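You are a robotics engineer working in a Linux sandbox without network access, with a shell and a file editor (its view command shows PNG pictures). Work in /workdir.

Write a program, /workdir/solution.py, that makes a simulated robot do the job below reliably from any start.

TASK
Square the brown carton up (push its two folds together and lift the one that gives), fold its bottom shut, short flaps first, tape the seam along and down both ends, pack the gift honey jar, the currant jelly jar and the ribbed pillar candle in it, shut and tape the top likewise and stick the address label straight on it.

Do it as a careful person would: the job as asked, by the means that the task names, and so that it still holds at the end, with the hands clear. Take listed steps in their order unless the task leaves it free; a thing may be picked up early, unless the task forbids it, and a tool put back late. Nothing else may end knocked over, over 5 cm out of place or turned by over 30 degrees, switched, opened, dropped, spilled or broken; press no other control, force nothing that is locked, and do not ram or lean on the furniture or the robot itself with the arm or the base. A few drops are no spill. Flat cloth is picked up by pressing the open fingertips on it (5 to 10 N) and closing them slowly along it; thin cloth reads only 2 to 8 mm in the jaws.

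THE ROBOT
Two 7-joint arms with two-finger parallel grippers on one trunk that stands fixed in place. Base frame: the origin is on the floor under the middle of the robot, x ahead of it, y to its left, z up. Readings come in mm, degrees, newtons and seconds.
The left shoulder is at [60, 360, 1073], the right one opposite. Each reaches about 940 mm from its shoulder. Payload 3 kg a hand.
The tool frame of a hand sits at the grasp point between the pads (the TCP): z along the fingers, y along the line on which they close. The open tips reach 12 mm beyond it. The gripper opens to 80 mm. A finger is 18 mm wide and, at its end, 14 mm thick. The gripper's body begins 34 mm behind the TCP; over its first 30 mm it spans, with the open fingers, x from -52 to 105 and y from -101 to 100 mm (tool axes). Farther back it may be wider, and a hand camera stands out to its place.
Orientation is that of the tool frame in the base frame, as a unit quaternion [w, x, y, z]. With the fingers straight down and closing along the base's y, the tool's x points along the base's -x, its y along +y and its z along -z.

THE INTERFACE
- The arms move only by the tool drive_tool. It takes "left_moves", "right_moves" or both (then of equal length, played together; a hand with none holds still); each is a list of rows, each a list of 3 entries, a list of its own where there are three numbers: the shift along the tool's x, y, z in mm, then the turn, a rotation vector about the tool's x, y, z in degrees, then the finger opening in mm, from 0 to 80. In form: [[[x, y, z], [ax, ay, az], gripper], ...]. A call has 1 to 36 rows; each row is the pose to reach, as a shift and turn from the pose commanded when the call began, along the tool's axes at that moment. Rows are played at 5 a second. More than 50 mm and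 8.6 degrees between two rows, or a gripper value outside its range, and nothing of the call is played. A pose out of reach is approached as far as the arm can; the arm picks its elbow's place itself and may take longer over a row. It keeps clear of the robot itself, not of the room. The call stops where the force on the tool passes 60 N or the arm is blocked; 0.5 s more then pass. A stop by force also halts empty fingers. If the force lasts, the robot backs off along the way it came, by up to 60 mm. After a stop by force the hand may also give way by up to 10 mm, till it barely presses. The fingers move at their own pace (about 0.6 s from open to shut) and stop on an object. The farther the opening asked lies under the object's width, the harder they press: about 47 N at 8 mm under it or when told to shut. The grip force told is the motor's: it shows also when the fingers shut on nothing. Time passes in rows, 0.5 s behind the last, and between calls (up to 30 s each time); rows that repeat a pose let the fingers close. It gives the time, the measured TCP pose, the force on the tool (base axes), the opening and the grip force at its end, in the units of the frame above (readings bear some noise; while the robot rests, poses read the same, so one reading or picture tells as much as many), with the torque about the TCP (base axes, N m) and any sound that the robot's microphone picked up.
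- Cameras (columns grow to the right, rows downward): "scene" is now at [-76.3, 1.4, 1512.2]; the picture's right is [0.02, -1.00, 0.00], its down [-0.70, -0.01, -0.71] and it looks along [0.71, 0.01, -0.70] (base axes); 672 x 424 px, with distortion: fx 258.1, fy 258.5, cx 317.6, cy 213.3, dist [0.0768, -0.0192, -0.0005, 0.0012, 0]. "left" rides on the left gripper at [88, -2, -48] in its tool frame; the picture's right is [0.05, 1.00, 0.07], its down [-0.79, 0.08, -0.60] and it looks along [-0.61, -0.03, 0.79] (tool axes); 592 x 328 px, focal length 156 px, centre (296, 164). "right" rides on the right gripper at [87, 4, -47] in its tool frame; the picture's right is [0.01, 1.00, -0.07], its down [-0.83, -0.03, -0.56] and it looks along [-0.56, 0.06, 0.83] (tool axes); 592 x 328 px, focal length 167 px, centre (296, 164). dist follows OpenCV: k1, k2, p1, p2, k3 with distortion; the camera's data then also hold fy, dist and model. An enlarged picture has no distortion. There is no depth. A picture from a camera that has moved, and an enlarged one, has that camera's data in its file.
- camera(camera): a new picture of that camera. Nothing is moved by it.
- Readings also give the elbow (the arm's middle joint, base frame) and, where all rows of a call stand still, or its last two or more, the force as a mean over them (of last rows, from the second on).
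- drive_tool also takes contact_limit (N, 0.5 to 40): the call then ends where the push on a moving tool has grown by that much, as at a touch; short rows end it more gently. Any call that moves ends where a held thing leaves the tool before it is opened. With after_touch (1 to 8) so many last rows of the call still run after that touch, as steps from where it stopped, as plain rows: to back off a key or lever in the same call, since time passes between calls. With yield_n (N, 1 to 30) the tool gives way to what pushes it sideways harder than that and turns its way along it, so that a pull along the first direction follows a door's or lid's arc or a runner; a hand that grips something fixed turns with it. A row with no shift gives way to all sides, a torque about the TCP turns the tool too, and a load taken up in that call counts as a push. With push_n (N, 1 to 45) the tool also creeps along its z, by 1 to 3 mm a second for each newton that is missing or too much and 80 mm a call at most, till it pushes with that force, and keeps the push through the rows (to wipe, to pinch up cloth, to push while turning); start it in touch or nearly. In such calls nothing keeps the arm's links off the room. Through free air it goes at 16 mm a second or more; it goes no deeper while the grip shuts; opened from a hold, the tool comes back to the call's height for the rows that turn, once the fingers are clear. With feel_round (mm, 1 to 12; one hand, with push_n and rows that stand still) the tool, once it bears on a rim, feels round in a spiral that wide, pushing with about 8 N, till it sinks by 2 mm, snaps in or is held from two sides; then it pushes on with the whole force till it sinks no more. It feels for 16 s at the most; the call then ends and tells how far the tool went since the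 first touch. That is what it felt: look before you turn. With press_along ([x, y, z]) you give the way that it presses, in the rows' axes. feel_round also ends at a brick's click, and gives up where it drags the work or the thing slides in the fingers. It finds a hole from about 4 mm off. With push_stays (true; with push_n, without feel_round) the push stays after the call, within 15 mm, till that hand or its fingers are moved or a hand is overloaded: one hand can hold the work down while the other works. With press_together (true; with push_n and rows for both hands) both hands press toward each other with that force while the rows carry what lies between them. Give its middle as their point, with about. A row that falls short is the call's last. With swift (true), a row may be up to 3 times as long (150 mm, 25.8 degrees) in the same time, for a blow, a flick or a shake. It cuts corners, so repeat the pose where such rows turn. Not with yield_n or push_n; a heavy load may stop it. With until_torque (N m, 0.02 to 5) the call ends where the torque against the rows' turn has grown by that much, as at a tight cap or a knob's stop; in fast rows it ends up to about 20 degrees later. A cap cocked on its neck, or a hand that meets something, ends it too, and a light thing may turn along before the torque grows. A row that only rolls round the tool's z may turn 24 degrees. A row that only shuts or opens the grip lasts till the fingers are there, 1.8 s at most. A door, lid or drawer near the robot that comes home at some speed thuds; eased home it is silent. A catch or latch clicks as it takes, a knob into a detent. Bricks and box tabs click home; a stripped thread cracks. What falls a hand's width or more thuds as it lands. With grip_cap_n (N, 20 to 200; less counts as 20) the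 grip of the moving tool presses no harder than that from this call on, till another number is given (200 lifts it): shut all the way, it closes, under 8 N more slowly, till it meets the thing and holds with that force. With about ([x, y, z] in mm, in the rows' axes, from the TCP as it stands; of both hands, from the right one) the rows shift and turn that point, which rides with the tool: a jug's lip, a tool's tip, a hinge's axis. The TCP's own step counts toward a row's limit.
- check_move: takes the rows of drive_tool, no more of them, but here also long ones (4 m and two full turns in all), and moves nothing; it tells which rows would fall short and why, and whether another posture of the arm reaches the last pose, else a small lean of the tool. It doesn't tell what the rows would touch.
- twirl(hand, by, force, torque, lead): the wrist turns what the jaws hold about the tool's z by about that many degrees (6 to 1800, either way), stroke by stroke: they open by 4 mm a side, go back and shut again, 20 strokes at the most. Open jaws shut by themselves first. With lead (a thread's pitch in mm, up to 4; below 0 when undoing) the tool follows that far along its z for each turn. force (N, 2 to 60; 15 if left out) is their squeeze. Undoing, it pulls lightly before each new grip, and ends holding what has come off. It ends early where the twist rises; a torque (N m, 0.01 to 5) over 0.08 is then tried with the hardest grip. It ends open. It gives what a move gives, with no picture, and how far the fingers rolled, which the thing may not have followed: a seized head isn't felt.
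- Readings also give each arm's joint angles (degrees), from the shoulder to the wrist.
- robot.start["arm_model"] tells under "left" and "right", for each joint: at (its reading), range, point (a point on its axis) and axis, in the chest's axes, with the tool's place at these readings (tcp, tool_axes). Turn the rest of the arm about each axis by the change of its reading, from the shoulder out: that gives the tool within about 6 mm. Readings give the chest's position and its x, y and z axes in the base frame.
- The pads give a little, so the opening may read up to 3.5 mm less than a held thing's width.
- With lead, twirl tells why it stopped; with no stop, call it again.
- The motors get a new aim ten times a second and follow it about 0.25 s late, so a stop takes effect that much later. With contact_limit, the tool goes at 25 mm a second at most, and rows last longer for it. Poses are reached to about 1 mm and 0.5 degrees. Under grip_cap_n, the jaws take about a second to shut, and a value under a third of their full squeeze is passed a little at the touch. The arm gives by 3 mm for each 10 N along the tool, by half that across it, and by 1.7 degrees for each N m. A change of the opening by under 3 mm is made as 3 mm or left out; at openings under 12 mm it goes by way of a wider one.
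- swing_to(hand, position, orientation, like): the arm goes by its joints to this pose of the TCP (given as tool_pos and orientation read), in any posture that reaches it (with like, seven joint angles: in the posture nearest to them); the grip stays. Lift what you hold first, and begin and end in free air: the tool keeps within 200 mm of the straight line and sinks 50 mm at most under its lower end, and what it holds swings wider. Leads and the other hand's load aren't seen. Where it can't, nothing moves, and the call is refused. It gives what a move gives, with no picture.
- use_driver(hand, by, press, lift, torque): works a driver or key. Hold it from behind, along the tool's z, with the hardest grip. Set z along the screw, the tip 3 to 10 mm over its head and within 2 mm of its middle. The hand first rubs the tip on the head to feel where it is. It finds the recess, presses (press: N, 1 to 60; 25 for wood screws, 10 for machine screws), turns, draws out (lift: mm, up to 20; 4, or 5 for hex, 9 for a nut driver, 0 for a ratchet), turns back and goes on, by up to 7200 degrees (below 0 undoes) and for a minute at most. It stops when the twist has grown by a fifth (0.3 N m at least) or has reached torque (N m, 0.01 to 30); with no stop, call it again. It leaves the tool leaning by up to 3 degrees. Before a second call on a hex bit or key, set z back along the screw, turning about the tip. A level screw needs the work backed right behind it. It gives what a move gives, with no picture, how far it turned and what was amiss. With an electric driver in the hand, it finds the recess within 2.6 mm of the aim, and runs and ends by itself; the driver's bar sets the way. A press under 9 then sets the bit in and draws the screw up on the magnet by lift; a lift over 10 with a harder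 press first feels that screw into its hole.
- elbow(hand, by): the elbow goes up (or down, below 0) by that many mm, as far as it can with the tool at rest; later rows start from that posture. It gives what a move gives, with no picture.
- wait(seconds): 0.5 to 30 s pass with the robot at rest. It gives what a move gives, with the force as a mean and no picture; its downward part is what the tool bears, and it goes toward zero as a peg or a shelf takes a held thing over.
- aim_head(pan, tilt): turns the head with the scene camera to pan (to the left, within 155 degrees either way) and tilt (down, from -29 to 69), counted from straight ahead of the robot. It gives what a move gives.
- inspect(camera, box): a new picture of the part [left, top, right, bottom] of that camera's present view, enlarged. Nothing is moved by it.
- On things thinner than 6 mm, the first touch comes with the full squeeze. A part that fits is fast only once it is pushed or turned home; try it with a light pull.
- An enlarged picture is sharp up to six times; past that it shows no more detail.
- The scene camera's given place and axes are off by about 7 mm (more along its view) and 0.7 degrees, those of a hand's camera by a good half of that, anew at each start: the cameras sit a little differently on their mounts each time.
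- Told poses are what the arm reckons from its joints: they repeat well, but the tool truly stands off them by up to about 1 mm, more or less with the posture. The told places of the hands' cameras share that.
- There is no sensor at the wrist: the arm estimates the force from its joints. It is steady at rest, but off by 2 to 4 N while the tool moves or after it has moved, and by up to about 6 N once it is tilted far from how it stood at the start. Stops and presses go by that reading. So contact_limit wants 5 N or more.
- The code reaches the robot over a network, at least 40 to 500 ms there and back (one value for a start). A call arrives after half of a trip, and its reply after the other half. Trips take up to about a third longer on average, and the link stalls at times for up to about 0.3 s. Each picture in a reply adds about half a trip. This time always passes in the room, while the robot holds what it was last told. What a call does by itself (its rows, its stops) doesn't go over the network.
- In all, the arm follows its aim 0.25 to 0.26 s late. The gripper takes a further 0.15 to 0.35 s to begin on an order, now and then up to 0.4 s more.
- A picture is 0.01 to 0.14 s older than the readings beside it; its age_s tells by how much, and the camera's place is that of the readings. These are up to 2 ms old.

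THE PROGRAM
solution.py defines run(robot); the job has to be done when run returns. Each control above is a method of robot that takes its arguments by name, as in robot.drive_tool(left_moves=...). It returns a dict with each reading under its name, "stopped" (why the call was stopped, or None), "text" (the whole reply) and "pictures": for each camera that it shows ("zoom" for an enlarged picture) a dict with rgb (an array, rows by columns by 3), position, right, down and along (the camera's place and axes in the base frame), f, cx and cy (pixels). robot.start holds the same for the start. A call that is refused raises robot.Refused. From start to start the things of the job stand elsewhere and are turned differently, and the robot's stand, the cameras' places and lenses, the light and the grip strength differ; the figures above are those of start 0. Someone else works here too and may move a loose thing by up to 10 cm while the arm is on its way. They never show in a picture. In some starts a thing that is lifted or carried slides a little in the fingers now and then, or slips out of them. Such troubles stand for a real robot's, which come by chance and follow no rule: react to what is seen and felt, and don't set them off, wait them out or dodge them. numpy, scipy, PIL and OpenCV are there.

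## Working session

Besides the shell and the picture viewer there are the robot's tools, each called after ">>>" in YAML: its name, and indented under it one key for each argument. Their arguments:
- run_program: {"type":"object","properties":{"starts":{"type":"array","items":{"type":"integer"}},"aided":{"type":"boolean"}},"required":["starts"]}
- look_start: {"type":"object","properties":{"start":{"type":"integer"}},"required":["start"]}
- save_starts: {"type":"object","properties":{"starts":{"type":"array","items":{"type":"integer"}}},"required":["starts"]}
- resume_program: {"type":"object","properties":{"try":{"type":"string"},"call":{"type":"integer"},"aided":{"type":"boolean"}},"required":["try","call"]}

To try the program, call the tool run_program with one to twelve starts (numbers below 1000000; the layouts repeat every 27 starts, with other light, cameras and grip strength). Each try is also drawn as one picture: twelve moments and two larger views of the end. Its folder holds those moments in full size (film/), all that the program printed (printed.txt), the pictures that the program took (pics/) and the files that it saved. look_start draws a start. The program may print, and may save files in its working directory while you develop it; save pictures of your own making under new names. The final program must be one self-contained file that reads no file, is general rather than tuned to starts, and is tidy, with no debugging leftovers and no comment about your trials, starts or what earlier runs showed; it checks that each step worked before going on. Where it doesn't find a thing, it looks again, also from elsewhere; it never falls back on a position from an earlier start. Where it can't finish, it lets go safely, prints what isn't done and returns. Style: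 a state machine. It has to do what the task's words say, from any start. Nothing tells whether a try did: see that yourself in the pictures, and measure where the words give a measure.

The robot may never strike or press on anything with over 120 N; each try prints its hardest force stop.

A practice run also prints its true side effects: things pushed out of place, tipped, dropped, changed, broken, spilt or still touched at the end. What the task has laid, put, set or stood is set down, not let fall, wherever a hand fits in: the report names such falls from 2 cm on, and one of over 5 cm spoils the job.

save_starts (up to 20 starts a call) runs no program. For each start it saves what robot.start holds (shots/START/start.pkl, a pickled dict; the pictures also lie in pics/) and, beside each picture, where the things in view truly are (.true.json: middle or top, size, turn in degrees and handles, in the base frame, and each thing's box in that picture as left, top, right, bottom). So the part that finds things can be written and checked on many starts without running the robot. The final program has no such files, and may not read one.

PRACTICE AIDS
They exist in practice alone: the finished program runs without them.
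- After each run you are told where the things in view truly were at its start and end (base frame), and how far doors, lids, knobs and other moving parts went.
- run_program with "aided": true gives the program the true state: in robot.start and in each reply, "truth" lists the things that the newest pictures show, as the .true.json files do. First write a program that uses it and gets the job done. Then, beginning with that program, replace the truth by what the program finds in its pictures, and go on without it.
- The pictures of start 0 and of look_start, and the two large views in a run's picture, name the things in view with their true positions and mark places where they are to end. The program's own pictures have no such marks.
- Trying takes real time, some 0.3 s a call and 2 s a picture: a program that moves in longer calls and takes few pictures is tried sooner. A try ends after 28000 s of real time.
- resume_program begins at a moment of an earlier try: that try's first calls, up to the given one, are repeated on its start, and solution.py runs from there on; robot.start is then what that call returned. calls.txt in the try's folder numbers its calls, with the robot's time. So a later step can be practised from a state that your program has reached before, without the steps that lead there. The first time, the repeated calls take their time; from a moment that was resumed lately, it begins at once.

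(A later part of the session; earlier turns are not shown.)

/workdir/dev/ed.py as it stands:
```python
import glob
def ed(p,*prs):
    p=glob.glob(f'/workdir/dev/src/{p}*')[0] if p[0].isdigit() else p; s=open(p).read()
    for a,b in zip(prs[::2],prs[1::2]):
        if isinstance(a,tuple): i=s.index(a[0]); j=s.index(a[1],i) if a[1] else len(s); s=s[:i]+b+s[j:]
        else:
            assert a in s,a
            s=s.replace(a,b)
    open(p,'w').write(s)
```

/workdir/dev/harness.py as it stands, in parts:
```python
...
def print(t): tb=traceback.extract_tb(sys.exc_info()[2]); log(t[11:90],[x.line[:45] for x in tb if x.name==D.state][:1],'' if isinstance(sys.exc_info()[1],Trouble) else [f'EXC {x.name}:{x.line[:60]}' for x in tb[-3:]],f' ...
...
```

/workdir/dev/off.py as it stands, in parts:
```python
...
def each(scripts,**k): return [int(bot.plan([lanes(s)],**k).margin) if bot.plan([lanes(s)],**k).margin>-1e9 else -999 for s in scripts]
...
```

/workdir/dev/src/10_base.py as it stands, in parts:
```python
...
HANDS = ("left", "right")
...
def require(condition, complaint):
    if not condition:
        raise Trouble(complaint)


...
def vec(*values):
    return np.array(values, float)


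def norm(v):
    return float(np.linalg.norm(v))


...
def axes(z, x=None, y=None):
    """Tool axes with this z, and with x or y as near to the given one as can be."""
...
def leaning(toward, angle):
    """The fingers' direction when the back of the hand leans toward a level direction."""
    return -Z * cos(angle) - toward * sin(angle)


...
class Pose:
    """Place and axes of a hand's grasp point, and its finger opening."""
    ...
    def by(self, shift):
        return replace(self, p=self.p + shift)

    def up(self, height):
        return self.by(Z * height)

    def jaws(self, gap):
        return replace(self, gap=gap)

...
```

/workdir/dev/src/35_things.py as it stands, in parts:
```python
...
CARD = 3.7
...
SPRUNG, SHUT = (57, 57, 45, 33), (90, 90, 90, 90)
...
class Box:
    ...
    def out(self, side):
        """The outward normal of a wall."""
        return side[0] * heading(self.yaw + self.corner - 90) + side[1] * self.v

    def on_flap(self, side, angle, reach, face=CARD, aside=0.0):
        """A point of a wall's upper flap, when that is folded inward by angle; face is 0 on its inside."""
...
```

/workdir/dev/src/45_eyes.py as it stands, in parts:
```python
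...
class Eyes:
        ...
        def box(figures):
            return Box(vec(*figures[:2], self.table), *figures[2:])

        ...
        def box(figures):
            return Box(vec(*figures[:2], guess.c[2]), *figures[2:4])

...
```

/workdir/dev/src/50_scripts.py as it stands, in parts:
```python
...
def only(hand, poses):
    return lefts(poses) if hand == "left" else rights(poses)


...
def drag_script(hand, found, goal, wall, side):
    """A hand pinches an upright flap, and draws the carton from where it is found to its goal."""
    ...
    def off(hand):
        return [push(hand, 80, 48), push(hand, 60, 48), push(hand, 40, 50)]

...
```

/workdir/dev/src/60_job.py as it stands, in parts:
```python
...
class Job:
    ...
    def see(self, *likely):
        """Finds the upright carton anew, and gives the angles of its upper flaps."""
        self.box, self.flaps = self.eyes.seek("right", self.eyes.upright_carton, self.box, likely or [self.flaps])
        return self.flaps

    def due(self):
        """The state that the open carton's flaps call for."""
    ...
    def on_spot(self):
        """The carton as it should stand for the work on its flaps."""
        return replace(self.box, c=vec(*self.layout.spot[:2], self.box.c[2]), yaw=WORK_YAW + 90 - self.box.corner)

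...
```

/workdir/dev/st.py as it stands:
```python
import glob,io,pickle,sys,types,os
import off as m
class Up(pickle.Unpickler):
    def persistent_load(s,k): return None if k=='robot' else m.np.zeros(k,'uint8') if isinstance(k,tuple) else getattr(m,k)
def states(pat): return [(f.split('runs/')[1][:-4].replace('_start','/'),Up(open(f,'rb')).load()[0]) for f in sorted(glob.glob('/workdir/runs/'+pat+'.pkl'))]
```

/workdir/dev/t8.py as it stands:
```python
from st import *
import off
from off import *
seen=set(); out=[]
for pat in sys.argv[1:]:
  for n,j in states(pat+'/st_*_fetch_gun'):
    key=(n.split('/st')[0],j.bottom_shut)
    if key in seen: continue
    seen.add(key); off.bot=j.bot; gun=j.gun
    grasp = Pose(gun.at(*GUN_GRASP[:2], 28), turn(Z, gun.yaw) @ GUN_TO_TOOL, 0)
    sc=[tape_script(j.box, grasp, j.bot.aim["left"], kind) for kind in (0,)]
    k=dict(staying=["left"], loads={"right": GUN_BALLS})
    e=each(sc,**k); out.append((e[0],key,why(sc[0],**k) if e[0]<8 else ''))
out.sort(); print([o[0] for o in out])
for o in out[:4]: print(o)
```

```bash
cd /workdir/dev && sed -n 68,92p src/58_room.py; grep -n "^HANDIEST" src/*.py; for v in "50, 40" "20, 65" "50, 60"; do sed -i "s/gun([0-9]*, [0-9]*, across=beside - 10)/gun($v, across=beside - 10)/" src/55_tape.py; python t8.py '104_start115' 104_start109 108_start177 | head -2 | cut -c1-200; done; grep -n "finish" -A1 src/55_tape.py; awk '$1>=310 && $1<=335' ../runs/104_start115/joints.txt | cut -d'|' -f2,3 | tr '\n' ';'
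```

```text
    def _work_spot(self):
        """Where the carton is to stand, and balls for all that comes low over the table there."""
        high, low = (Box(vec(*HANDIEST, self.edge.c[2] + up), WORK_YAW) for up in (ON_FLAPS, ON_BOTTOM))
        shut = card_balls(slabs(low, SHUT, SHUT))
        work = np.vstack([shut, card_balls(slabs(low, (-42, 0, -100, -120), SHUT)), [*low.at(170, 0, 20), 35],
                          hand_balls(flip_script(high, low, (16, 0), 0)), hand_balls(spread_script(low, low, True)),
                          hand_balls(long_flaps_script(low, (0, 0, -55, -70), (1, 1), 0))])

        def cost(shift):
            moved = vec(*shift, 0, 0)
            c = low.c + moved[:3]
            faults = (4 - room(work + moved, self.fixtures).min(), 22 - room(shut + moved, self.fixtures).min(),
                      stretch("left", c) - 822, stretch("right", c) - 665, (122 - self.inside(c)) / 2)
            return norm(moved * (1.5, 1, 0, 0)) + 5 * np.maximum(faults, 0).sum()

        shift = vec(*min(product(range(-30, 51, 10), range(-110, 41, 10)), key=cost), 0, 0)
        return low.at(up=-ON_BOTTOM) + shift[:3], work + shift

    def _lying_places(self, flat):
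        """Places where the carton may come to lie as it is opened, each with its cost."""
        if stretch("left", flat.at(-110)) < 785 and stretch("right", flat.at(282)) < 810:
            for shift in product((0, 35, -35, 70, -70), (0, 40, -40, 80, -80)):
                c = flat.c + vec(*shift, 0)
                if c[0] > 590 and c[1] > -300 and stretch("right", c) < 675 and self.inside(c) > 90:
                    yield norm(shift) / 70 + ((flat.yaw - LYING_YAW) / 35) ** 2, Box(c, LYING_YAW)
src/58_room.py:6:HANDIEST, WORK_YAW, LYING_YAW = vec(660, -150), -26.0, -63.0
[2, 5, 7, 9, 10, 11]
(2, ('104/115', False), '2 | left 42 (j4 42 @change2; trunk 65 @bring0) | right 2 (j5 2 @finish4; trunk 54 @finish4) | apart 45 @start2 l7/end- hh 41')
[2, 5, 7, 9, 10, 11]
(2, ('104/115', False), '2 | left 42 (j4 42 @change2; trunk 65 @bring0) | right 2 (j5 2 @finish4; trunk 54 @finish4) | apart 45 @start2 l7/end- hh 41')
[2, 5, 7, 9, 10, 11]
(2, ('104/115', False), '2 | left 42 (j4 42 @change2; trunk 65 @bring0) | right 2 (j5 2 @finish4; trunk 54 @finish4) | apart 45 @start2 l7/end- hh 41')
56:            "finish": rights([gun(0, 12), *(gun(-AT_WALL - 10, 14, pitch) for pitch in (OVER_LID, 33, 60, DOWN_WALL)),
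57-                              gun(-AT_WALL, -TAPE_DOWN, DOWN_WALL), gun(-AT_WALL - 25, -TAPE_DOWN, 30)]),
 -2,18,4,107,108,64,44 | 759,-194,1141; -2,18,4,107,108,64,44 | 758,-193,1141; -2,18,4,107,109,64,44 | 758,-193,1141; -1,15,5,112,110,63,42 | 736,-180,1141; -1,15,5,112,110,63,42 | 736,-180,1141; -1,15,5,112,110,63,42 | 736,-180,1141; -1,15,5,112,110,63,42 | 736,-180,1141; -1,15,5,112,110,63,42 | 736,-180,1141; -1,15,5,112,110,63,42 | 735,-180,1141; -1,15,5,112,110,63,42 | 735,-180,1141; -1,15,5,112,110,63,42 | 735,-180,1141; -1,10,6,117,113,62,40 | 706,-165,1141; 0,6,7,122,115,62,38 | 678,-148,1141; 1,2,9,127,118,61,36 | 650,-132,1141; 3,-2,10,132,121,60,35 | 621,-115,1141; 4,-6,11,136,124,58,33 | 592,-99,1140; 6,-10,13,140,127,56,34 | 562,-82,1147; 140,-24,-101,158,157,65,-103 | 372,26,955; 140,-24,-101,158,157,65,-103 | 372,26,955; 139,-24,-102,157,155,65,-102 | 380,21,955; 139,-24,-102,157,155,65,-102 | 380,21,955; 139,-24,-102,158,155,65,-102 | 380,21,956; 139,-24,-102,158,155,65,-102 | 380,21,956; 142,-26,-106,157,154,66,-104 | 380,21,947; 143,-31,-108,156,152,65,-108 | 380,20,939; 143,-36,-110,156,150,64,-112 | 380,20,929;
```

```bash
cd /workdir/dev && sed -i "s/gun([0-9]*, [0-9]*, across=beside - 10)/gun(50, 70, across=beside - 10)/" src/55_tape.py && cat > e1.py <<'EOF'
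from ed import ed
ed('58', 'vec(660, -150), -26.0', 'vec(670, -150), -26.0', 'range(-30, 51, 10)', 'range(-40, 41, 10)')
ed('50', ('def drag_script', 'def spread_script'), '''def drag_script(hand, found, goal, wall, angle, side):
    """A hand pinches a flap that stands at this angle, and draws the carton from where it is found to its goal."""
    def pinch(box):
        R = axes(leaning(box.out(wall), -angle), y=side * box.out(wall))
        return Pose(box.on_flap(wall, angle, 70, CARD / 2), R, 0)

    return {"approach": only(hand, [pinch(found).by(-pinch(found).R[:, 2] * 55).jaws(44)]),
            "straddle": only(hand, [pinch(found).jaws(44)]),
            "draw": only(hand, [pinch(found).up(4), pinch(goal).up(4), pinch(goal)]),
            "leave": only(hand, [pinch(goal).by(-pinch(goal).R[:, 2] * 70).jaws(44)])}


''')
ed('60', '''        if min(near, far) > 40:
            return "fold_long"
        if norm(self.box.c - self.on_spot().c) > 75 or not -14 < self.box.yaw - self.on_spot().yaw < 22:
            return "fetch_carton"
''', '''        folded, spot = min(near, far) > 40 or self.aimed_flaps == SPRUNG, self.on_spot()
        leeway, turning = (40, 14) if folded else (75, 22)
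        if norm(self.box.c - spot.c) > leeway or not -14 < self.box.yaw - spot.yaw < turning:
            return "fetch_carton"
        if folded:
            return "fold_long"
''', '''        return "fold_long" if self.aimed_flaps == SPRUNG else self.due()
''', '''        return self.due()
''', '''        self.see(self.aimed_flaps)
        require(self.due() == "fold_long", "the short flaps have not stayed folded")
        return "fold_long"
''', '''        require(min(self.see(self.aimed_flaps)[:2]) > 40, "the short flaps have not stayed folded")
        return self.due()
''')
EOF
python e1.py; grep -n "def leaning" -A4 src/*.py; grep -n "def axes" -A10 src/10_base.py; grep -n "rise" src/55_tape.py; python lint.py 20; python b.py; cp -r src bak/src_109; python - <<'EOF'
from st import *
from off import *
o=[]
for n,j in states('10[48]_*/st_*_fold_long')+states('09[04]_*/st_*_fold_long'):
    s=j.on_spot(); o.append((round(norm(j.box.c-s.c)),round(j.box.yaw-s.yaw)))
print(sorted(o)[-8:],sorted(x[1] for x in o))
EOF
```

```text
src/10_base.py:85:def leaning(toward, angle):
src/10_base.py-86-    """The fingers' direction when the back of the hand leans toward a level direction."""
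src/10_base.py-87-    return -Z * cos(angle) - toward * sin(angle)
src/10_base.py-88-
src/10_base.py-89-
76:def axes(z, x=None, y=None):
77-    """Tool axes with this z, and with x or y as near to the given one as can be."""
78-    z = unit(z)
79-    if x is None:
80-        x = np.cross(y, z)
81-    x = unit(x - z * (x @ z))
82-    return np.column_stack([x, np.cross(z, x), z])
83-
84-
85-def leaning(toward, angle):
86-    """The fingers' direction when the back of the hand leans toward a level direction."""
53:            "rise": rights([gun(40, -50, across=beside - 10), gun(50, 70, across=beside - 10)]),
140:        """The wrist's roll presses the roller on the far wall. That prises weak jaws apart, so it goes by torque."""
152:                prised = bot.gap("right") > width + 1
155:                require(prised or self.wind < 12, "the gun's roller does not find the far wall")
156:                self.wind += 7 if prised else max(1, 2 * missing)
[]
ok
[(10, -3), (10, -1), (10, 1), (11, -4), (13, -3), (30, -30), (30, -30), (30, -29)] [-30, -30, -29, -5, -4, -4, -4, -4, -4, -4, -4, -4, -4, -4, -4, -4, -4, -4, -4, -4, -4, -4, -4, -4, -4, -4, -4, -4, -3, -3, -3, -3, -3, -3, -3, -3, -3, -3, -3, -3, -3, -3, -3, -3, -3, -3, -3, -3, -3, -3, -3, -3, -3, -3, -3, -3, -2, -2, -2, -2, -2, -2, -2, -1, -1, -1, 0, 0, 0, 0, 0, 0, 1, 1, 1, 1, 1, 1, 1, 1, 1, 1, 1, 1, 2, 2]
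```

```bash
cd /workdir/dev && python - <<'EOF'
from st import *
import off
from off import *
for n,j in states('108_start137/st_0577_fold_long'):
    off.bot=j.bot; print(j.due(), j.flaps, each([drag_script(h,j.box,j.on_spot(),RIGHT,j.flaps[3],s) for h in HANDS for s in (1,-1)]))
EOF
```

```text
fetch_carton [88. 84. 48. 32.] [-41, -44, 22, 22]
```

>>> run_program:
  starts: [137,165,174,180,189,190,193,194,195,196,202,206]
  aided: true

```text
start 137: the program ran to its end; ended at 1226 s after 590 calls; force stops 0; side effects: none; picture: runs/109_start137/film.png
truly, at the start (base frame, mm): brown carton middle [696.0, -253.0, 751.0], turned -98.0 degrees; gift honey jar middle [735.0, -84.0, 784.0], turned 71.0 degrees; brown carton inside top [654.0, -247.0, 833.0], turned -98.0 degrees; currant jelly jar middle [754.0, 133.0, 784.0], turned 48.0 degrees; ribbed pillar candle middle [701.0, 3.0, 779.0], turned 50.0 degrees; address label middle [849.0, 10.0, 825.0], turned -117.0 degrees; brown carton front bottom flap middle [608.0, -241.0, 751.0], turned to 0.0 degrees (shut 90.0, open 0.0); brown carton left bottom flap middle [616.0, -211.0, 758.0], turned to 0.0 degrees (shut 90.0, open 0.0); brown carton back bottom flap middle [585.0, -399.0, 761.0], turned to 0.0 degrees (shut 90.0, open 0.0); brown carton right bottom flap middle [584.0, -429.0, 754.0], turned to -0.0 degrees (shut 90.0, open 0.0); brown carton left wall middle [700.0, -224.0, 758.0], turned to 2.0 degrees (shut 90.0, open 0.0); brown carton back wall middle [673.0, -412.0, 761.0], turned to 178.0 degrees (shut 90.0, open 0.0); brown carton left top flap middle [784.0, -236.0, 758.0], turned to 0.0 degrees (shut 90.0, open 0.0); brown carton front top flap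 middle [784.0, -266.0, 751.0], turned to 0.0 degrees (shut 90.0, open 0.0); brown carton back top flap middle [760.0, -425.0, 761.0], turned to 0.0 degrees (shut 90.0, open 0.0)
truly, at the end (base frame, mm): brown carton middle [723.0, -76.0, 799.0], turned -29.0 degrees; gift honey jar middle [724.0, -181.0, 791.0], turned 106.0 degrees; brown carton inside top [683.0, -148.0, 757.0], turned -29.0 degrees; currant jelly jar middle [640.0, -133.0, 791.0], turned 38.0 degrees; ribbed pillar candle middle [704.0, -114.0, 783.0], turned 46.0 degrees; address label middle [696.0, -111.0, 849.0], turned -119.0 degrees
truly, parts that move: brown carton front bottom flap turns from 90 (shut) to 0 (open) degrees: 0 at the start, -135.2 to 90.3 on the way, 90 at the end; brown carton left bottom flap turns from 90 (shut) to 0 (open) degrees: 0 at the start, -1.6 to 113.9 on the way, 89.7 at the end; brown carton back bottom flap turns from 90 (shut) to 0 (open) degrees: 0 at the start, -4.5 to 90.3 on the way, 90 at the end; brown carton right bottom flap turns from 90 (shut) to 0 (open) degrees: -0 at the start, -0 to 111.2 on the way, 89.7 at the end; brown carton left wall turns from 90 (shut) to 0 (open) degrees: 2 at the start, 2 to 135 on the way, 88.1 at the end; brown carton back wall turns from 90 (shut) to 0 (open) degrees: 178 at the start, 45 to 178 on the way, 91.9 at the end; brown carton left top flap turns from 90 (shut) to 0 (open) degrees: 0 at the start, -33.7 to 101 on the way, 89.9 at the end; brown carton front top flap turns from 90 (shut) to 0 (open) degrees: 0 at the start, -98.4 to 90.3 on the way, 90.2 at the end

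start 165: the program ran to its end; ended at 781 s after 392 calls; force stops 2, the hardest at 67 N; side effects: none; picture: runs/109_start165/film.png
truly, at the start (base frame, mm): brown carton middle [680.0, -236.0, 741.0], turned -79.0 degrees; gift honey jar middle [690.0, -37.0, 774.0], turned 170.0 degrees; brown carton inside top [639.0, -245.0, 823.0], turned -79.0 degrees; currant jelly jar middle [639.0, 101.0, 774.0], turned -45.0 degrees; ribbed pillar candle middle [598.0, 13.0, 769.0], turned 45.0 degrees; address label middle [861.0, -31.0, 815.0], turned -98.0 degrees; brown carton left bottom flap middle [591.0, -224.0, 748.0], turned to 0.0 degrees (shut 90.0, open 0.0); brown carton front bottom flap middle [593.0, -254.0, 741.0], turned to 0.0 degrees (shut 90.0, open 0.0); brown carton back bottom flap middle [625.0, -411.0, 751.0], turned to 0.0 degrees (shut 90.0, open 0.0); brown carton left wall middle [674.0, -207.0, 748.0], turned to 2.0 degrees (shut 90.0, open 0.0); brown carton back wall middle [712.0, -393.0, 751.0], turned to 178.0 degrees (shut 90.0, open 0.0); parcel string ball middle [786.0, 276.0, 770.0], turned -72.0 degrees; brown carton left top flap middle [757.0, -190.0, 748.0], turned to 0.0 degrees (shut 90.0, open 0.0); brown carton front top flap middle [767.0, -219.0, 741.0], turned to 0.0 degrees (shut 90.0, open 0.0); brown carton back top flap middle [799.0, -375.0, 751.0], turned to 0.0 degrees (shut 90.0, open 0.0)
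truly, at the end (base frame, mm): brown carton middle [666.0, -215.0, 868.0], turned -35.0 degrees; gift honey jar middle [589.0, 243.0, 775.0], turned 170.0 degrees; brown carton inside top [713.0, -148.0, 911.0], turned -35.0 degrees; currant jelly jar middle [602.0, 153.0, 775.0], turned -45.0 degrees; ribbed pillar candle middle [698.0, 98.0, 769.0], turned 52.0 degrees; address label middle [861.0, -31.0, 815.0], turned -98.0 degrees
truly, parts that move: brown carton left bottom flap turns from 90 (shut) to 0 (open) degrees: 0 at the start, -0.6 to 115.3 on the way, 89.8 at the end; brown carton front bottom flap turns from 90 (shut) to 0 (open) degrees: 0 at the start, -130 to 90.3 on the way, 90 at the end; brown carton back bottom flap turns from 90 (shut) to 0 (open) degrees: 0 at the start, -10.1 to 90.3 on the way, 90.1 at the end; brown carton left wall turns from 90 (shut) to 0 (open) degrees: 2 at the start, 2 to 134.9 on the way, 87.6 at the end; brown carton back wall turns from 90 (shut) to 0 (open) degrees: 178 at the start, 45.1 to 178 on the way, 92.4 at the end; brown carton left top flap turns from 90 (shut) to 0 (open) degrees: 0 at the start, 0 to 29.4 on the way, 13.5 at the end; brown carton front top flap turns from 90 (shut) to 0 (open) degrees: 0 at the start, -6 to 10.7 on the way, 0.3 at the end; brown carton back top flap turns from 90 (shut) to 0 (open) degrees: 0 at the start, -1.6 to 2.6 on the way, -1.1 at the end

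start 174: the program ran to its end; ended at 1325 s after 662 calls; force stops 0; side effects: none; picture: runs/109_start174/film.png
truly, at the start (base frame, mm): brown carton middle [629.0, -263.0, 749.0], turned -63.0 degrees; gift honey jar middle [785.0, 79.0, 782.0], turned -113.0 degrees; brown carton inside top [591.0, -281.0, 831.0], turned -63.0 degrees; currant jelly jar middle [586.0, -28.0, 782.0], turned 139.0 degrees; ribbed pillar candle middle [683.0, 98.0, 777.0], turned 156.0 degrees; address label middle [793.0, -45.0, 822.0], turned -93.0 degrees; brown carton left bottom flap middle [539.0, -274.0, 756.0], turned to 0.0 degrees (shut 90.0, open 0.0); brown carton front bottom flap middle [549.0, -302.0, 749.0], turned to 0.0 degrees (shut 90.0, open 0.0); brown carton left wall middle [615.0, -236.0, 756.0], turned to 2.0 degrees (shut 90.0, open 0.0); brown carton back bottom flap middle [621.0, -445.0, 759.0], turned to 0.0 degrees (shut 90.0, open 0.0); brown carton left top flap middle [691.0, -198.0, 756.0], turned to 0.0 degrees (shut 90.0, open 0.0); brown carton front top flap middle [708.0, -223.0, 749.0], turned to 0.0 degrees (shut 90.0, open 0.0); brown carton back wall middle [700.0, -406.0, 759.0], turned to 178.0 degrees (shut 90.0, open 0.0); brown carton back top flap middle [780.0, -366.0, 759.0], turned to 0.0 degrees (shut 90.0, open 0.0); label feeder middle [819.0, -46.0, 785.0], turned -93.0 degrees
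truly, at the end (base frame, mm): brown carton middle [690.0, -135.0, 797.0], turned -26.0 degrees; gift honey jar middle [612.0, -197.0, 789.0], turned 158.0 degrees; brown carton inside top [654.0, -208.0, 755.0], turned -26.0 degrees; currant jelly jar middle [695.0, -233.0, 789.0], turned 144.0 degrees; ribbed pillar candle middle [677.0, -166.0, 781.0], turned -13.0 degrees; address label middle [671.0, -175.0, 847.0], turned -116.0 degrees
truly, parts that move: brown carton left bottom flap turns from 90 (shut) to 0 (open) degrees: 0 at the start, -0.1 to 116.1 on the way, 89.7 at the end; brown carton front bottom flap turns from 90 (shut) to 0 (open) degrees: 0 at the start, -135 to 90.3 on the way, 90 at the end; brown carton left wall turns from 90 (shut) to 0 (open) degrees: 2 at the start, 2 to 135 on the way, 88.5 at the end; brown carton back bottom flap turns from 90 (shut) to 0 (open) degrees: 0 at the start, -6.3 to 90.3 on the way, 90 at the end; brown carton left top flap turns from 90 (shut) to 0 (open) degrees: 0 at the start, -40.6 to 101 on the way, 89.9 at the end; brown carton front top flap turns from 90 (shut) to 0 (open) degrees: 0 at the start, -99.7 to 90.3 on the way, 90.2 at the end; brown carton back wall turns from 90 (shut) to 0 (open) degrees: 178 at the start, 45 to 178 on the way, 91.5 at the end; brown carton back top flap turns from 90 (shut) to 0 (open) degrees: 0 at the start, -133 to 90.3 on the way, 90.1 at the end

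start 180: the program ran to its end; ended at 1192 s after 541 calls; force stops 0; side effects: none; picture: runs/109_start180/film.png
truly, at the start (base frame, mm): brown carton middle [665.0, -23.0, 740.0], turned -82.0 degrees; gift honey jar middle [597.0, 284.0, 774.0], turned -7.0 degrees; brown carton inside top [623.0, -29.0, 822.0], turned -82.0 degrees; currant jelly jar middle [688.0, 265.0, 774.0], turned 118.0 degrees; ribbed pillar candle middle [762.0, 195.0, 769.0], turned -109.0 degrees; address label middle [863.0, 104.0, 814.0], turned -89.0 degrees; brown carton back bottom flap middle [600.0, -194.0, 750.0], turned to 0.0 degrees (shut 90.0, open 0.0); brown carton back wall middle [688.0, -181.0, 750.0], turned to 178.0 degrees (shut 90.0, open 0.0); parcel string ball middle [775.0, 404.0, 769.0], turned -121.0 degrees; brown carton back top flap middle [775.0, -168.0, 750.0], turned to 0.0 degrees (shut 90.0, open 0.0); brown carton front bottom flap middle [577.0, -36.0, 740.0], turned to 0.0 degrees (shut 90.0, open 0.0); brown carton left bottom flap middle [576.0, -5.0, 747.0], turned to 0.0 degrees (shut 90.0, open 0.0); brown carton left wall middle [660.0, 7.0, 747.0], turned to 2.0 degrees (shut 90.0, open 0.0); brown carton front top flap middle [753.0, -10.0, 740.0], turned to 0.0 degrees (shut 90.0, open 0.0); brown carton left top flap middle [744.0, 19.0, 747.0], turned to 0.0 degrees (shut 90.0, open 0.0); red tape gun middle [784.0, -457.0, 768.0], turned 49.0 degrees
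truly, at the end (base frame, mm): brown carton middle [718.0, -75.0, 788.0], turned -29.0 degrees; gift honey jar middle [719.0, -175.0, 781.0], turned 174.0 degrees; brown carton inside top [679.0, -146.0, 746.0], turned -29.0 degrees; currant jelly jar middle [634.0, -134.0, 781.0], turned 114.0 degrees; ribbed pillar candle middle [699.0, -112.0, 772.0], turned -108.0 degrees; address label middle [690.0, -110.0, 839.0], turned -118.0 degrees
truly, parts that move: brown carton back bottom flap turns from 90 (shut) to 0 (open) degrees: 0 at the start, -5 to 90.3 on the way, 90 at the end; brown carton back wall turns from 90 (shut) to 0 (open) degrees: 178 at the start, 45 to 178 on the way, 91.6 at the end; brown carton back top flap turns from 90 (shut) to 0 (open) degrees: 0 at the start, -136.3 to 90.3 on the way, 90.1 at the end; brown carton front bottom flap turns from 90 (shut) to 0 (open) degrees: 0 at the start, -134.8 to 90.3 on the way, 90 at the end; brown carton left bottom flap turns from 90 (shut) to 0 (open) degrees: 0 at the start, -0.1 to 116.9 on the way, 89.7 at the end; brown carton left wall turns from 90 (shut) to 0 (open) degrees: 2 at the start, 2 to 135 on the way, 88.4 at the end; brown carton front top flap turns from 90 (shut) to 0 (open) degrees: 0 at the start, -100.7 to 90.3 on the way, 90.2 at the end; brown carton left top flap turns from 90 (shut) to 0 (open) degrees: 0 at the start, -39.5 to 101 on the way, 89.9 at the end

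start 189: the program ran to its end; ended at 1212 s after 575 calls; force stops 0; side effects: none; picture: runs/109_start189/film.png
truly, at the start (base frame, mm): gift honey jar middle [677.0, 147.0, 778.0], turned 37.0 degrees; brown carton inside top [730.0, -211.0, 826.0], turned -96.0 degrees; currant jelly jar middle [652.0, -59.0, 778.0], turned 50.0 degrees; ribbed pillar candle middle [758.0, 200.0, 773.0], turned -77.0 degrees; address label middle [835.0, 16.0, 818.0], turned -85.0 degrees; brown carton back bottom flap middle [666.0, -365.0, 754.0], turned to 0.0 degrees (shut 90.0, open 0.0); brown carton right bottom flap middle [667.0, -395.0, 747.0], turned to -0.0 degrees (shut 90.0, open 0.0); brown carton front bottom flap middle [684.0, -206.0, 745.0], turned to 0.0 degrees (shut 90.0, open 0.0); brown carton back wall middle [755.0, -374.0, 754.0], turned to 178.0 degrees (shut 90.0, open 0.0); brown carton left bottom flap middle [691.0, -176.0, 751.0], turned to 0.0 degrees (shut 90.0, open 0.0); brown carton left wall middle [775.0, -185.0, 751.0], turned to 2.0 degrees (shut 90.0, open 0.0); brown carton back top flap middle [843.0, -384.0, 754.0], turned to 0.0 degrees (shut 90.0, open 0.0); parcel string ball middle [819.0, 265.0, 773.0], turned -55.0 degrees
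truly, at the end (base frame, mm): brown carton middle [717.0, -98.0, 793.0], turned -30.0 degrees; gift honey jar middle [633.0, -156.0, 785.0], turned 32.0 degrees; brown carton inside top [675.0, -169.0, 751.0], turned -30.0 degrees; currant jelly jar middle [718.0, -198.0, 785.0], turned 45.0 degrees; ribbed pillar candle middle [699.0, -135.0, 776.0], turned -82.0 degrees; address label middle [700.0, -138.0, 843.0], turned -120.0 degrees
truly, parts that move: brown carton back bottom flap turns from 90 (shut) to 0 (open) degrees: 0 at the start, -4.6 to 90.3 on the way, 90 at the end; brown carton right bottom flap turns from 90 (shut) to 0 (open) degrees: -0 at the start, -0 to 113.2 on the way, 89.7 at the end; brown carton front bottom flap turns from 90 (shut) to 0 (open) degrees: 0 at the start, -134.5 to 90.3 on the way, 90 at the end; brown carton back wall turns from 90 (shut) to 0 (open) degrees: 178 at the start, 45 to 178 on the way, 91.5 at the end; brown carton left bottom flap turns from 90 (shut) to 0 (open) degrees: 0 at the start, -1.1 to 114.1 on the way, 89.7 at the end; brown carton left wall turns from 90 (shut) to 0 (open) degrees: 2 at the start, 2 to 135 on the way, 88.5 at the end; brown carton back top flap turns from 90 (shut) to 0 (open) degrees: 0 at the start, -135.1 to 90.3 on the way, 90.1 at the end; brown carton left top flap turns from 90 (shut) to 0 (open) degrees: 0 at the start, -39.9 to 101 on the way, 89.9 at the end

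start 190: the program ran to its end; ended at 1404 s after 603 calls; force stops 0; side effects: none; picture: runs/109_start190/film.png
truly, at the start (base frame, mm): brown carton middle [719.0, -215.0, 745.0], turned -92.0 degrees; gift honey jar middle [610.0, 0.0, 779.0], turned -150.0 degrees; brown carton inside top [677.0, -214.0, 827.0], turned -92.0 degrees; currant jelly jar middle [874.0, 180.0, 779.0], turned -144.0 degrees; ribbed pillar candle middle [697.0, 44.0, 774.0], turned -92.0 degrees; address label middle [831.0, 14.0, 819.0], turned -125.0 degrees; brown carton back bottom flap middle [626.0, -372.0, 755.0], turned to 0.0 degrees (shut 90.0, open 0.0); brown carton right bottom flap middle [629.0, -402.0, 748.0], turned to -0.0 degrees (shut 90.0, open 0.0); parcel string ball middle [766.0, 198.0, 774.0], turned -38.0 degrees; brown carton front bottom flap middle [630.0, -212.0, 745.0], turned to 0.0 degrees (shut 90.0, open 0.0); brown carton left bottom flap middle [635.0, -182.0, 752.0], turned to 0.0 degrees (shut 90.0, open 0.0); brown carton back wall middle [715.0, -375.0, 755.0], turned to 178.0 degrees (shut 90.0, open 0.0); brown carton left wall middle [720.0, -185.0, 752.0], turned to 2.0 degrees (shut 90.0, open 0.0); brown carton back top flap middle [804.0, -377.0, 755.0], turned to 0.0 degrees (shut 90.0, open 0.0)
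truly, at the end (base frame, mm): brown carton middle [713.0, -78.0, 794.0], turned -30.0 degrees; gift honey jar middle [712.0, -180.0, 786.0], turned -152.0 degrees; brown carton inside top [673.0, -149.0, 751.0], turned -30.0 degrees; currant jelly jar middle [623.0, -135.0, 786.0], turned 128.0 degrees; ribbed pillar candle middle [697.0, -115.0, 777.0], turned -49.0 degrees; address label middle [686.0, -112.0, 844.0], turned -120.0 degrees
truly, parts that move: brown carton back bottom flap turns from 90 (shut) to 0 (open) degrees: 0 at the start, -3.7 to 90.3 on the way, 90 at the end; brown carton right bottom flap turns from 90 (shut) to 0 (open) degrees: -0 at the start, -0 to 114.7 on the way, 89.7 at the end; brown carton front bottom flap turns from 90 (shut) to 0 (open) degrees: 0 at the start, -134.1 to 90.3 on the way, 90 at the end; brown carton left bottom flap turns from 90 (shut) to 0 (open) degrees: 0 at the start, -0.5 to 114.5 on the way, 89.7 at the end; brown carton back wall turns from 90 (shut) to 0 (open) degrees: 178 at the start, 45 to 178 on the way, 91.8 at the end; brown carton left wall turns from 90 (shut) to 0 (open) degrees: 2 at the start, 2 to 135 on the way, 88.2 at the end; brown carton back top flap turns from 90 (shut) to 0 (open) degrees: 0 at the start, -134.2 to 90.3 on the way, 90.1 at the end; brown carton left top flap turns from 90 (shut) to 0 (open) degrees: 0 at the start, -41.3 to 101 on the way, 89.9 at the end

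start 193: the program ran to its end; ended at 1413 s after 687 calls; force stops 0; side effects: none; picture: runs/109_start193/film.png
truly, at the start (base frame, mm): brown carton middle [705.0, -210.0, 742.0], turned -73.0 degrees; gift honey jar middle [625.0, 153.0, 775.0], turned -2.0 degrees; brown carton inside top [665.0, -223.0, 823.0], turned -73.0 degrees; currant jelly jar middle [647.0, 36.0, 775.0], turned -65.0 degrees; ribbed pillar candle middle [747.0, 155.0, 770.0], turned -5.0 degrees; address label middle [799.0, 15.0, 815.0], turned -82.0 degrees; brown carton left bottom flap middle [615.0, -207.0, 748.0], turned to 0.0 degrees (shut 90.0, open 0.0); brown carton front bottom flap middle [620.0, -237.0, 742.0], turned to 0.0 degrees (shut 90.0, open 0.0); brown carton back bottom flap middle [668.0, -389.0, 751.0], turned to 0.0 degrees (shut 90.0, open 0.0); brown carton left wall middle [696.0, -181.0, 748.0], turned to 2.0 degrees (shut 90.0, open 0.0); brown carton back wall middle [753.0, -363.0, 751.0], turned to 178.0 degrees (shut 90.0, open 0.0); parcel string ball middle [755.0, 330.0, 770.0], turned -30.0 degrees; brown carton left top flap middle [777.0, -156.0, 748.0], turned to 0.0 degrees (shut 90.0, open 0.0); brown carton front top flap middle [790.0, -184.0, 742.0], turned to 0.0 degrees (shut 90.0, open 0.0); label feeder middle [825.0, 19.0, 777.0], turned -82.0 degrees; brown carton back top flap middle [838.0, -336.0, 751.0], turned to 0.0 degrees (shut 90.0, open 0.0)
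truly, at the end (base frame, mm): brown carton middle [709.0, -111.0, 790.0], turned -30.0 degrees; gift honey jar middle [712.0, -214.0, 782.0], turned -4.0 degrees; brown carton inside top [668.0, -181.0, 748.0], turned -30.0 degrees; currant jelly jar middle [624.0, -166.0, 782.0], turned -70.0 degrees; ribbed pillar candle middle [693.0, -137.0, 773.0], turned 170.0 degrees; address label middle [682.0, -147.0, 840.0], turned -120.0 degrees
truly, parts that move: brown carton left bottom flap turns from 90 (shut) to 0 (open) degrees: 0 at the start, -0.7 to 116.2 on the way, 89.7 at the end; brown carton front bottom flap turns from 90 (shut) to 0 (open) degrees: 0 at the start, -134.7 to 90.3 on the way, 90 at the end; brown carton back bottom flap turns from 90 (shut) to 0 (open) degrees: 0 at the start, -5.6 to 90.3 on the way, 90 at the end; brown carton left wall turns from 90 (shut) to 0 (open) degrees: 2 at the start, 2 to 135 on the way, 88.3 at the end; brown carton back wall turns from 90 (shut) to 0 (open) degrees: 178 at the start, 45 to 178 on the way, 91.7 at the end; brown carton left top flap turns from 90 (shut) to 0 (open) degrees: 0 at the start, -42.7 to 101 on the way, 89.9 at the end; brown carton front top flap turns from 90 (shut) to 0 (open) degrees: 0 at the start, -100.4 to 90.3 on the way, 90.2 at the end; brown carton back top flap turns from 90 (shut) to 0 (open) degrees: 0 at the start, -131.9 to 90.3 on the way, 90.1 at the end

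start 194: the program ran to its end; ended at 1228 s after 587 calls; force stops 0; side effects: none; picture: runs/109_start194/film.png
truly, at the start (base frame, mm): gift honey jar middle [814.0, 135.0, 783.0], turned 177.0 degrees; brown carton inside top [729.0, -196.0, 831.0], turned -103.0 degrees; currant jelly jar middle [656.0, 23.0, 783.0], turned 64.0 degrees; ribbed pillar candle middle [703.0, 75.0, 778.0], turned -101.0 degrees; address label middle [830.0, 26.0, 823.0], turned -85.0 degrees; brown carton back bottom flap middle [648.0, -341.0, 759.0], turned to 0.0 degrees (shut 90.0, open 0.0); brown carton front bottom flap middle [684.0, -185.0, 750.0], turned to 0.0 degrees (shut 90.0, open 0.0); brown carton left bottom flap middle [694.0, -157.0, 756.0], turned to 0.0 degrees (shut 90.0, open 0.0); parcel string ball middle [796.0, 331.0, 778.0], turned -116.0 degrees; brown carton right bottom flap middle [645.0, -372.0, 752.0], turned to -0.0 degrees (shut 90.0, open 0.0); label feeder middle [856.0, 28.0, 785.0], turned -85.0 degrees; brown carton back wall middle [735.0, -361.0, 759.0], turned to 178.0 degrees (shut 90.0, open 0.0); brown carton left wall middle [777.0, -176.0, 756.0], turned to 2.0 degrees (shut 90.0, open 0.0)
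truly, at the end (base frame, mm): brown carton middle [711.0, -79.0, 798.0], turned -30.0 degrees; gift honey jar middle [627.0, -137.0, 790.0], turned 175.0 degrees; brown carton inside top [670.0, -150.0, 756.0], turned -30.0 degrees; currant jelly jar middle [711.0, -181.0, 790.0], turned 61.0 degrees; ribbed pillar candle middle [691.0, -114.0, 781.0], turned -102.0 degrees; address label middle [683.0, -114.0, 848.0], turned -120.0 degrees
truly, parts that move: brown carton back bottom flap turns from 90 (shut) to 0 (open) degrees: 0 at the start, -5.5 to 90.3 on the way, 90 at the end; brown carton front bottom flap turns from 90 (shut) to 0 (open) degrees: 0 at the start, -135.3 to 90.3 on the way, 90 at the end; brown carton left bottom flap turns from 90 (shut) to 0 (open) degrees: 0 at the start, -0.5 to 114.3 on the way, 89.7 at the end; brown carton right bottom flap turns from 90 (shut) to 0 (open) degrees: -0 at the start, -0 to 112.3 on the way, 89.7 at the end; brown carton back wall turns from 90 (shut) to 0 (open) degrees: 178 at the start, 45 to 178 on the way, 91.4 at the end; brown carton left wall turns from 90 (shut) to 0 (open) degrees: 2 at the start, 2 to 135 on the way, 88.6 at the end; brown carton back top flap turns from 90 (shut) to 0 (open) degrees: 0 at the start, -131.2 to 90.3 on the way, 90.1 at the end; brown carton left top flap turns from 90 (shut) to 0 (open) degrees: 0 at the start, -42.2 to 101 on the way, 89.9 at the end

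start 195: the program ran to its end; ended at 1521 s after 669 calls; force stops 0; side effects: none; picture: runs/109_start195/film.png
truly, at the start (base frame, mm): brown carton middle [717.0, -391.0, 748.0], turned -71.0 degrees; gift honey jar middle [776.0, 47.0, 782.0], turned 165.0 degrees; brown carton inside top [677.0, -405.0, 830.0], turned -71.0 degrees; currant jelly jar middle [683.0, 3.0, 782.0], turned 177.0 degrees; ribbed pillar candle middle [695.0, -139.0, 777.0], turned 160.0 degrees; address label middle [871.0, -102.0, 822.0], turned -94.0 degrees; brown carton left bottom flap middle [626.0, -390.0, 755.0], turned to 0.0 degrees (shut 90.0, open 0.0); parcel string ball middle [876.0, 200.0, 777.0], turned -80.0 degrees; brown carton front bottom flap middle [633.0, -420.0, 748.0], turned to 0.0 degrees (shut 90.0, open 0.0); brown carton left wall middle [707.0, -363.0, 755.0], turned to 2.0 degrees (shut 90.0, open 0.0); brown carton back bottom flap middle [685.0, -571.0, 758.0], turned to 0.0 degrees (shut 90.0, open 0.0); brown carton left top flap middle [787.0, -335.0, 755.0], turned to 0.0 degrees (shut 90.0, open 0.0); label feeder middle [897.0, -104.0, 784.0], turned -94.0 degrees; brown carton front top flap middle [801.0, -362.0, 748.0], turned to 0.0 degrees (shut 90.0, open 0.0); brown carton back wall middle [769.0, -542.0, 758.0], turned to 178.0 degrees (shut 90.0, open 0.0)
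truly, at the end (base frame, mm): brown carton middle [681.0, -163.0, 796.0], turned -30.0 degrees; gift honey jar middle [603.0, -199.0, 789.0], turned -154.0 degrees; brown carton inside top [640.0, -233.0, 754.0], turned -30.0 degrees; currant jelly jar middle [680.0, -263.0, 789.0], turned 174.0 degrees; ribbed pillar candle middle [664.0, -183.0, 780.0], turned 155.0 degrees; address label middle [663.0, -203.0, 847.0], turned -120.0 degrees
truly, parts that move: brown carton left bottom flap turns from 90 (shut) to 0 (open) degrees: 0 at the start, -0.7 to 115.3 on the way, 89.7 at the end; brown carton front bottom flap turns from 90 (shut) to 0 (open) degrees: 0 at the start, -132.8 to 90.3 on the way, 90 at the end; brown carton left wall turns from 90 (shut) to 0 (open) degrees: 2 at the start, 2 to 135 on the way, 88.5 at the end; brown carton back bottom flap turns from 90 (shut) to 0 (open) degrees: 0 at the start, -5 to 90.3 on the way, 90 at the end; brown carton left top flap turns from 90 (shut) to 0 (open) degrees: 0 at the start, -41.5 to 101 on the way, 89.9 at the end; brown carton front top flap turns from 90 (shut) to 0 (open) degrees: 0 at the start, -100.2 to 90.3 on the way, 90.2 at the end; brown carton back wall turns from 90 (shut) to 0 (open) degrees: 178 at the start, 45 to 178 on the way, 91.5 at the end; brown carton back top flap turns from 90 (shut) to 0 (open) degrees: 0 at the start, -131.2 to 90.3 on the way, 90.1 at the end

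start 196: the program ran to its end; ended at 1258 s after 517 calls; force stops 0; side effects: none; picture: runs/109_start196/film.png
truly, at the start (base frame, mm): brown carton middle [686.0, -234.0, 750.0], turned -86.0 degrees; gift honey jar middle [621.0, -4.0, 783.0], turned 41.0 degrees; brown carton inside top [644.0, -236.0, 832.0], turned -86.0 degrees; currant jelly jar middle [726.0, -41.0, 783.0], turned -114.0 degrees; ribbed pillar candle middle [714.0, 130.0, 778.0], turned -4.0 degrees; address label middle [861.0, 44.0, 823.0], turned -103.0 degrees; brown carton front bottom flap middle [598.0, -239.0, 750.0], turned to 0.0 degrees (shut 90.0, open 0.0); brown carton back bottom flap middle [608.0, -399.0, 759.0], turned to 0.0 degrees (shut 90.0, open 0.0); brown carton left bottom flap middle [600.0, -209.0, 757.0], turned to 0.0 degrees (shut 90.0, open 0.0); brown carton left wall middle [684.0, -204.0, 757.0], turned to 2.0 degrees (shut 90.0, open 0.0); brown carton back wall middle [696.0, -393.0, 759.0], turned to 178.0 degrees (shut 90.0, open 0.0)
truly, at the end (base frame, mm): brown carton middle [714.0, -79.0, 798.0], turned -30.0 degrees; gift honey jar middle [717.0, -183.0, 790.0], turned 30.0 degrees; currant jelly jar middle [631.0, -135.0, 790.0], turned -129.0 degrees; ribbed pillar candle middle [694.0, -118.0, 782.0], turned 75.0 degrees; address label middle [861.0, 44.0, 823.0], turned -103.0 degrees
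truly, parts that move: brown carton front bottom flap turns from 90 (shut) to 0 (open) degrees: 0 at the start, -135.4 to 90.3 on the way, 90 at the end; brown carton back bottom flap turns from 90 (shut) to 0 (open) degrees: 0 at the start, -2.9 to 90.3 on the way, 90 at the end; brown carton left bottom flap turns from 90 (shut) to 0 (open) degrees: 0 at the start, -1.2 to 115.5 on the way, 89.7 at the end; brown carton left wall turns from 90 (shut) to 0 (open) degrees: 2 at the start, 2 to 135 on the way, 88.2 at the end; brown carton back wall turns from 90 (shut) to 0 (open) degrees: 178 at the start, 45 to 178 on the way, 91.8 at the end; brown carton left top flap turns from 90 (shut) to 0 (open) degrees: 0 at the start, -28.9 to 101 on the way, 88.6 at the end; brown carton front top flap turns from 90 (shut) to 0 (open) degrees: 0 at the start, -97.4 to 90.3 on the way, 50 at the end; brown carton right bottom flap turns from 90 (shut) to 0 (open) degrees: -0 at the start, -0 to 112.6 on the way, 89.7 at the end

start 202: the program ran to its end; ended at 1428 s after 682 calls; force stops 1, the hardest at 60 N; side effects: none; picture: runs/109_start202/film.png
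truly, at the start (base frame, mm): gift honey jar middle [698.0, 105.0, 773.0], turned 61.0 degrees; brown carton inside top [682.0, -311.0, 821.0], turned -97.0 degrees; currant jelly jar middle [591.0, 45.0, 773.0], turned -144.0 degrees; ribbed pillar candle middle [569.0, -91.0, 768.0], turned -152.0 degrees; address label middle [782.0, -67.0, 813.0], turned -80.0 degrees; brown carton left bottom flap middle [644.0, -276.0, 746.0], turned to 0.0 degrees (shut 90.0, open 0.0); brown carton front bottom flap middle [636.0, -305.0, 740.0], turned to 0.0 degrees (shut 90.0, open 0.0); brown carton back bottom flap middle [616.0, -464.0, 749.0], turned to 0.0 degrees (shut 90.0, open 0.0); brown carton left wall middle [728.0, -287.0, 746.0], turned to 2.0 degrees (shut 90.0, open 0.0); brown carton back wall middle [704.0, -475.0, 749.0], turned to 178.0 degrees (shut 90.0, open 0.0); brown carton left top flap middle [812.0, -297.0, 746.0], turned to 0.0 degrees (shut 90.0, open 0.0); brown carton front top flap middle [812.0, -328.0, 740.0], turned to 0.0 degrees (shut 90.0, open 0.0); brown carton back top flap middle [792.0, -486.0, 749.0], turned to 0.0 degrees (shut 90.0, open 0.0); label feeder middle [808.0, -62.0, 775.0], turned -80.0 degrees
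truly, at the end (base frame, mm): brown carton middle [665.0, -195.0, 788.0], turned -29.0 degrees; gift honey jar middle [583.0, -251.0, 780.0], turned 66.0 degrees; brown carton inside top [625.0, -266.0, 746.0], turned -29.0 degrees; currant jelly jar middle [664.0, -297.0, 780.0], turned -144.0 degrees; ribbed pillar candle middle [640.0, -231.0, 771.0], turned -143.0 degrees; address label middle [649.0, -234.0, 838.0], turned -119.0 degrees
truly, parts that move: brown carton left bottom flap turns from 90 (shut) to 0 (open) degrees: 0 at the start, -0.1 to 115.5 on the way, 89.7 at the end; brown carton front bottom flap turns from 90 (shut) to 0 (open) degrees: 0 at the start, -134.6 to 90.3 on the way, 90 at the end; brown carton back bottom flap turns from 90 (shut) to 0 (open) degrees: 0 at the start, -5.9 to 90.3 on the way, 90 at the end; brown carton left wall turns from 90 (shut) to 0 (open) degrees: 2 at the start, 2 to 135 on the way, 88 at the end; brown carton back wall turns from 90 (shut) to 0 (open) degrees: 178 at the start, 45 to 178 on the way, 92 at the end; brown carton left top flap turns from 90 (shut) to 0 (open) degrees: 0 at the start, -40.6 to 101 on the way, 89.9 at the end; brown carton front top flap turns from 90 (shut) to 0 (open) degrees: 0 at the start, -97.1 to 90.3 on the way, 90.2 at the end; brown carton back top flap turns from 90 (shut) to 0 (open) degrees: 0 at the start, -132.3 to 90.3 on the way, 90.1 at the end

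start 206: the program ran to its end; ended at 1401 s after 640 calls; force stops 0; side effects: none; picture: runs/109_start206/film.png
truly, at the start (base frame, mm): brown carton middle [726.0, -113.0, 740.0], turned -81.0 degrees; gift honey jar middle [709.0, 127.0, 773.0], turned -62.0 degrees; brown carton inside top [685.0, -119.0, 821.0], turned -81.0 degrees; currant jelly jar middle [751.0, 348.0, 773.0], turned -91.0 degrees; ribbed pillar candle middle [637.0, 105.0, 768.0], turned -123.0 degrees; address label middle [871.0, 158.0, 813.0], turned -89.0 degrees; brown carton front bottom flap middle [638.0, -126.0, 740.0], turned to 0.0 degrees (shut 90.0, open 0.0); brown carton left bottom flap middle [638.0, -96.0, 746.0], turned to 0.0 degrees (shut 90.0, open 0.0); brown carton back bottom flap middle [663.0, -284.0, 749.0], turned to 0.0 degrees (shut 90.0, open 0.0); parcel string ball middle [750.0, 455.0, 768.0], turned -117.0 degrees; brown carton left wall middle [722.0, -83.0, 746.0], turned to 2.0 degrees (shut 90.0, open 0.0); brown carton back wall middle [750.0, -271.0, 749.0], turned to 178.0 degrees (shut 90.0, open 0.0); label feeder middle [897.0, 159.0, 775.0], turned -89.0 degrees; brown carton left top flap middle [806.0, -70.0, 746.0], turned to 0.0 degrees (shut 90.0, open 0.0); brown carton front top flap middle [814.0, -99.0, 740.0], turned to 0.0 degrees (shut 90.0, open 0.0); brown carton back top flap middle [838.0, -257.0, 749.0], turned to 0.0 degrees (shut 90.0, open 0.0)
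truly, at the end (base frame, mm): brown carton middle [736.0, -81.0, 788.0], turned -30.0 degrees; gift honey jar middle [734.0, -183.0, 780.0], turned 105.0 degrees; brown carton inside top [695.0, -152.0, 746.0], turned -30.0 degrees; currant jelly jar middle [652.0, -138.0, 780.0], turned -102.0 degrees; ribbed pillar candle middle [716.0, -117.0, 771.0], turned -133.0 degrees; address label middle [711.0, -116.0, 838.0], turned -119.0 degrees
truly, parts that move: brown carton front bottom flap turns from 90 (shut) to 0 (open) degrees: 0 at the start, -134.4 to 90.3 on the way, 90 at the end; brown carton left bottom flap turns from 90 (shut) to 0 (open) degrees: 0 at the start, -0.6 to 114.2 on the way, 89.7 at the end; brown carton back bottom flap turns from 90 (shut) to 0 (open) degrees: 0 at the start, -5.2 to 90.3 on the way, 90 at the end; brown carton left wall turns from 90 (shut) to 0 (open) degrees: 2 at the start, 2 to 135 on the way, 88.4 at the end; brown carton back wall turns from 90 (shut) to 0 (open) degrees: 178 at the start, 45 to 178 on the way, 91.6 at the end; brown carton left top flap turns from 90 (shut) to 0 (open) degrees: 0 at the start, -30.3 to 101 on the way, 89.9 at the end; brown carton front top flap turns from 90 (shut) to 0 (open) degrees: 0 at the start, -97.7 to 90.3 on the way, 90.2 at the end; brown carton back top flap turns from 90 (shut) to 0 (open) degrees: 0 at the start, -135.7 to 90.3 on the way, 90.1 at the end
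```

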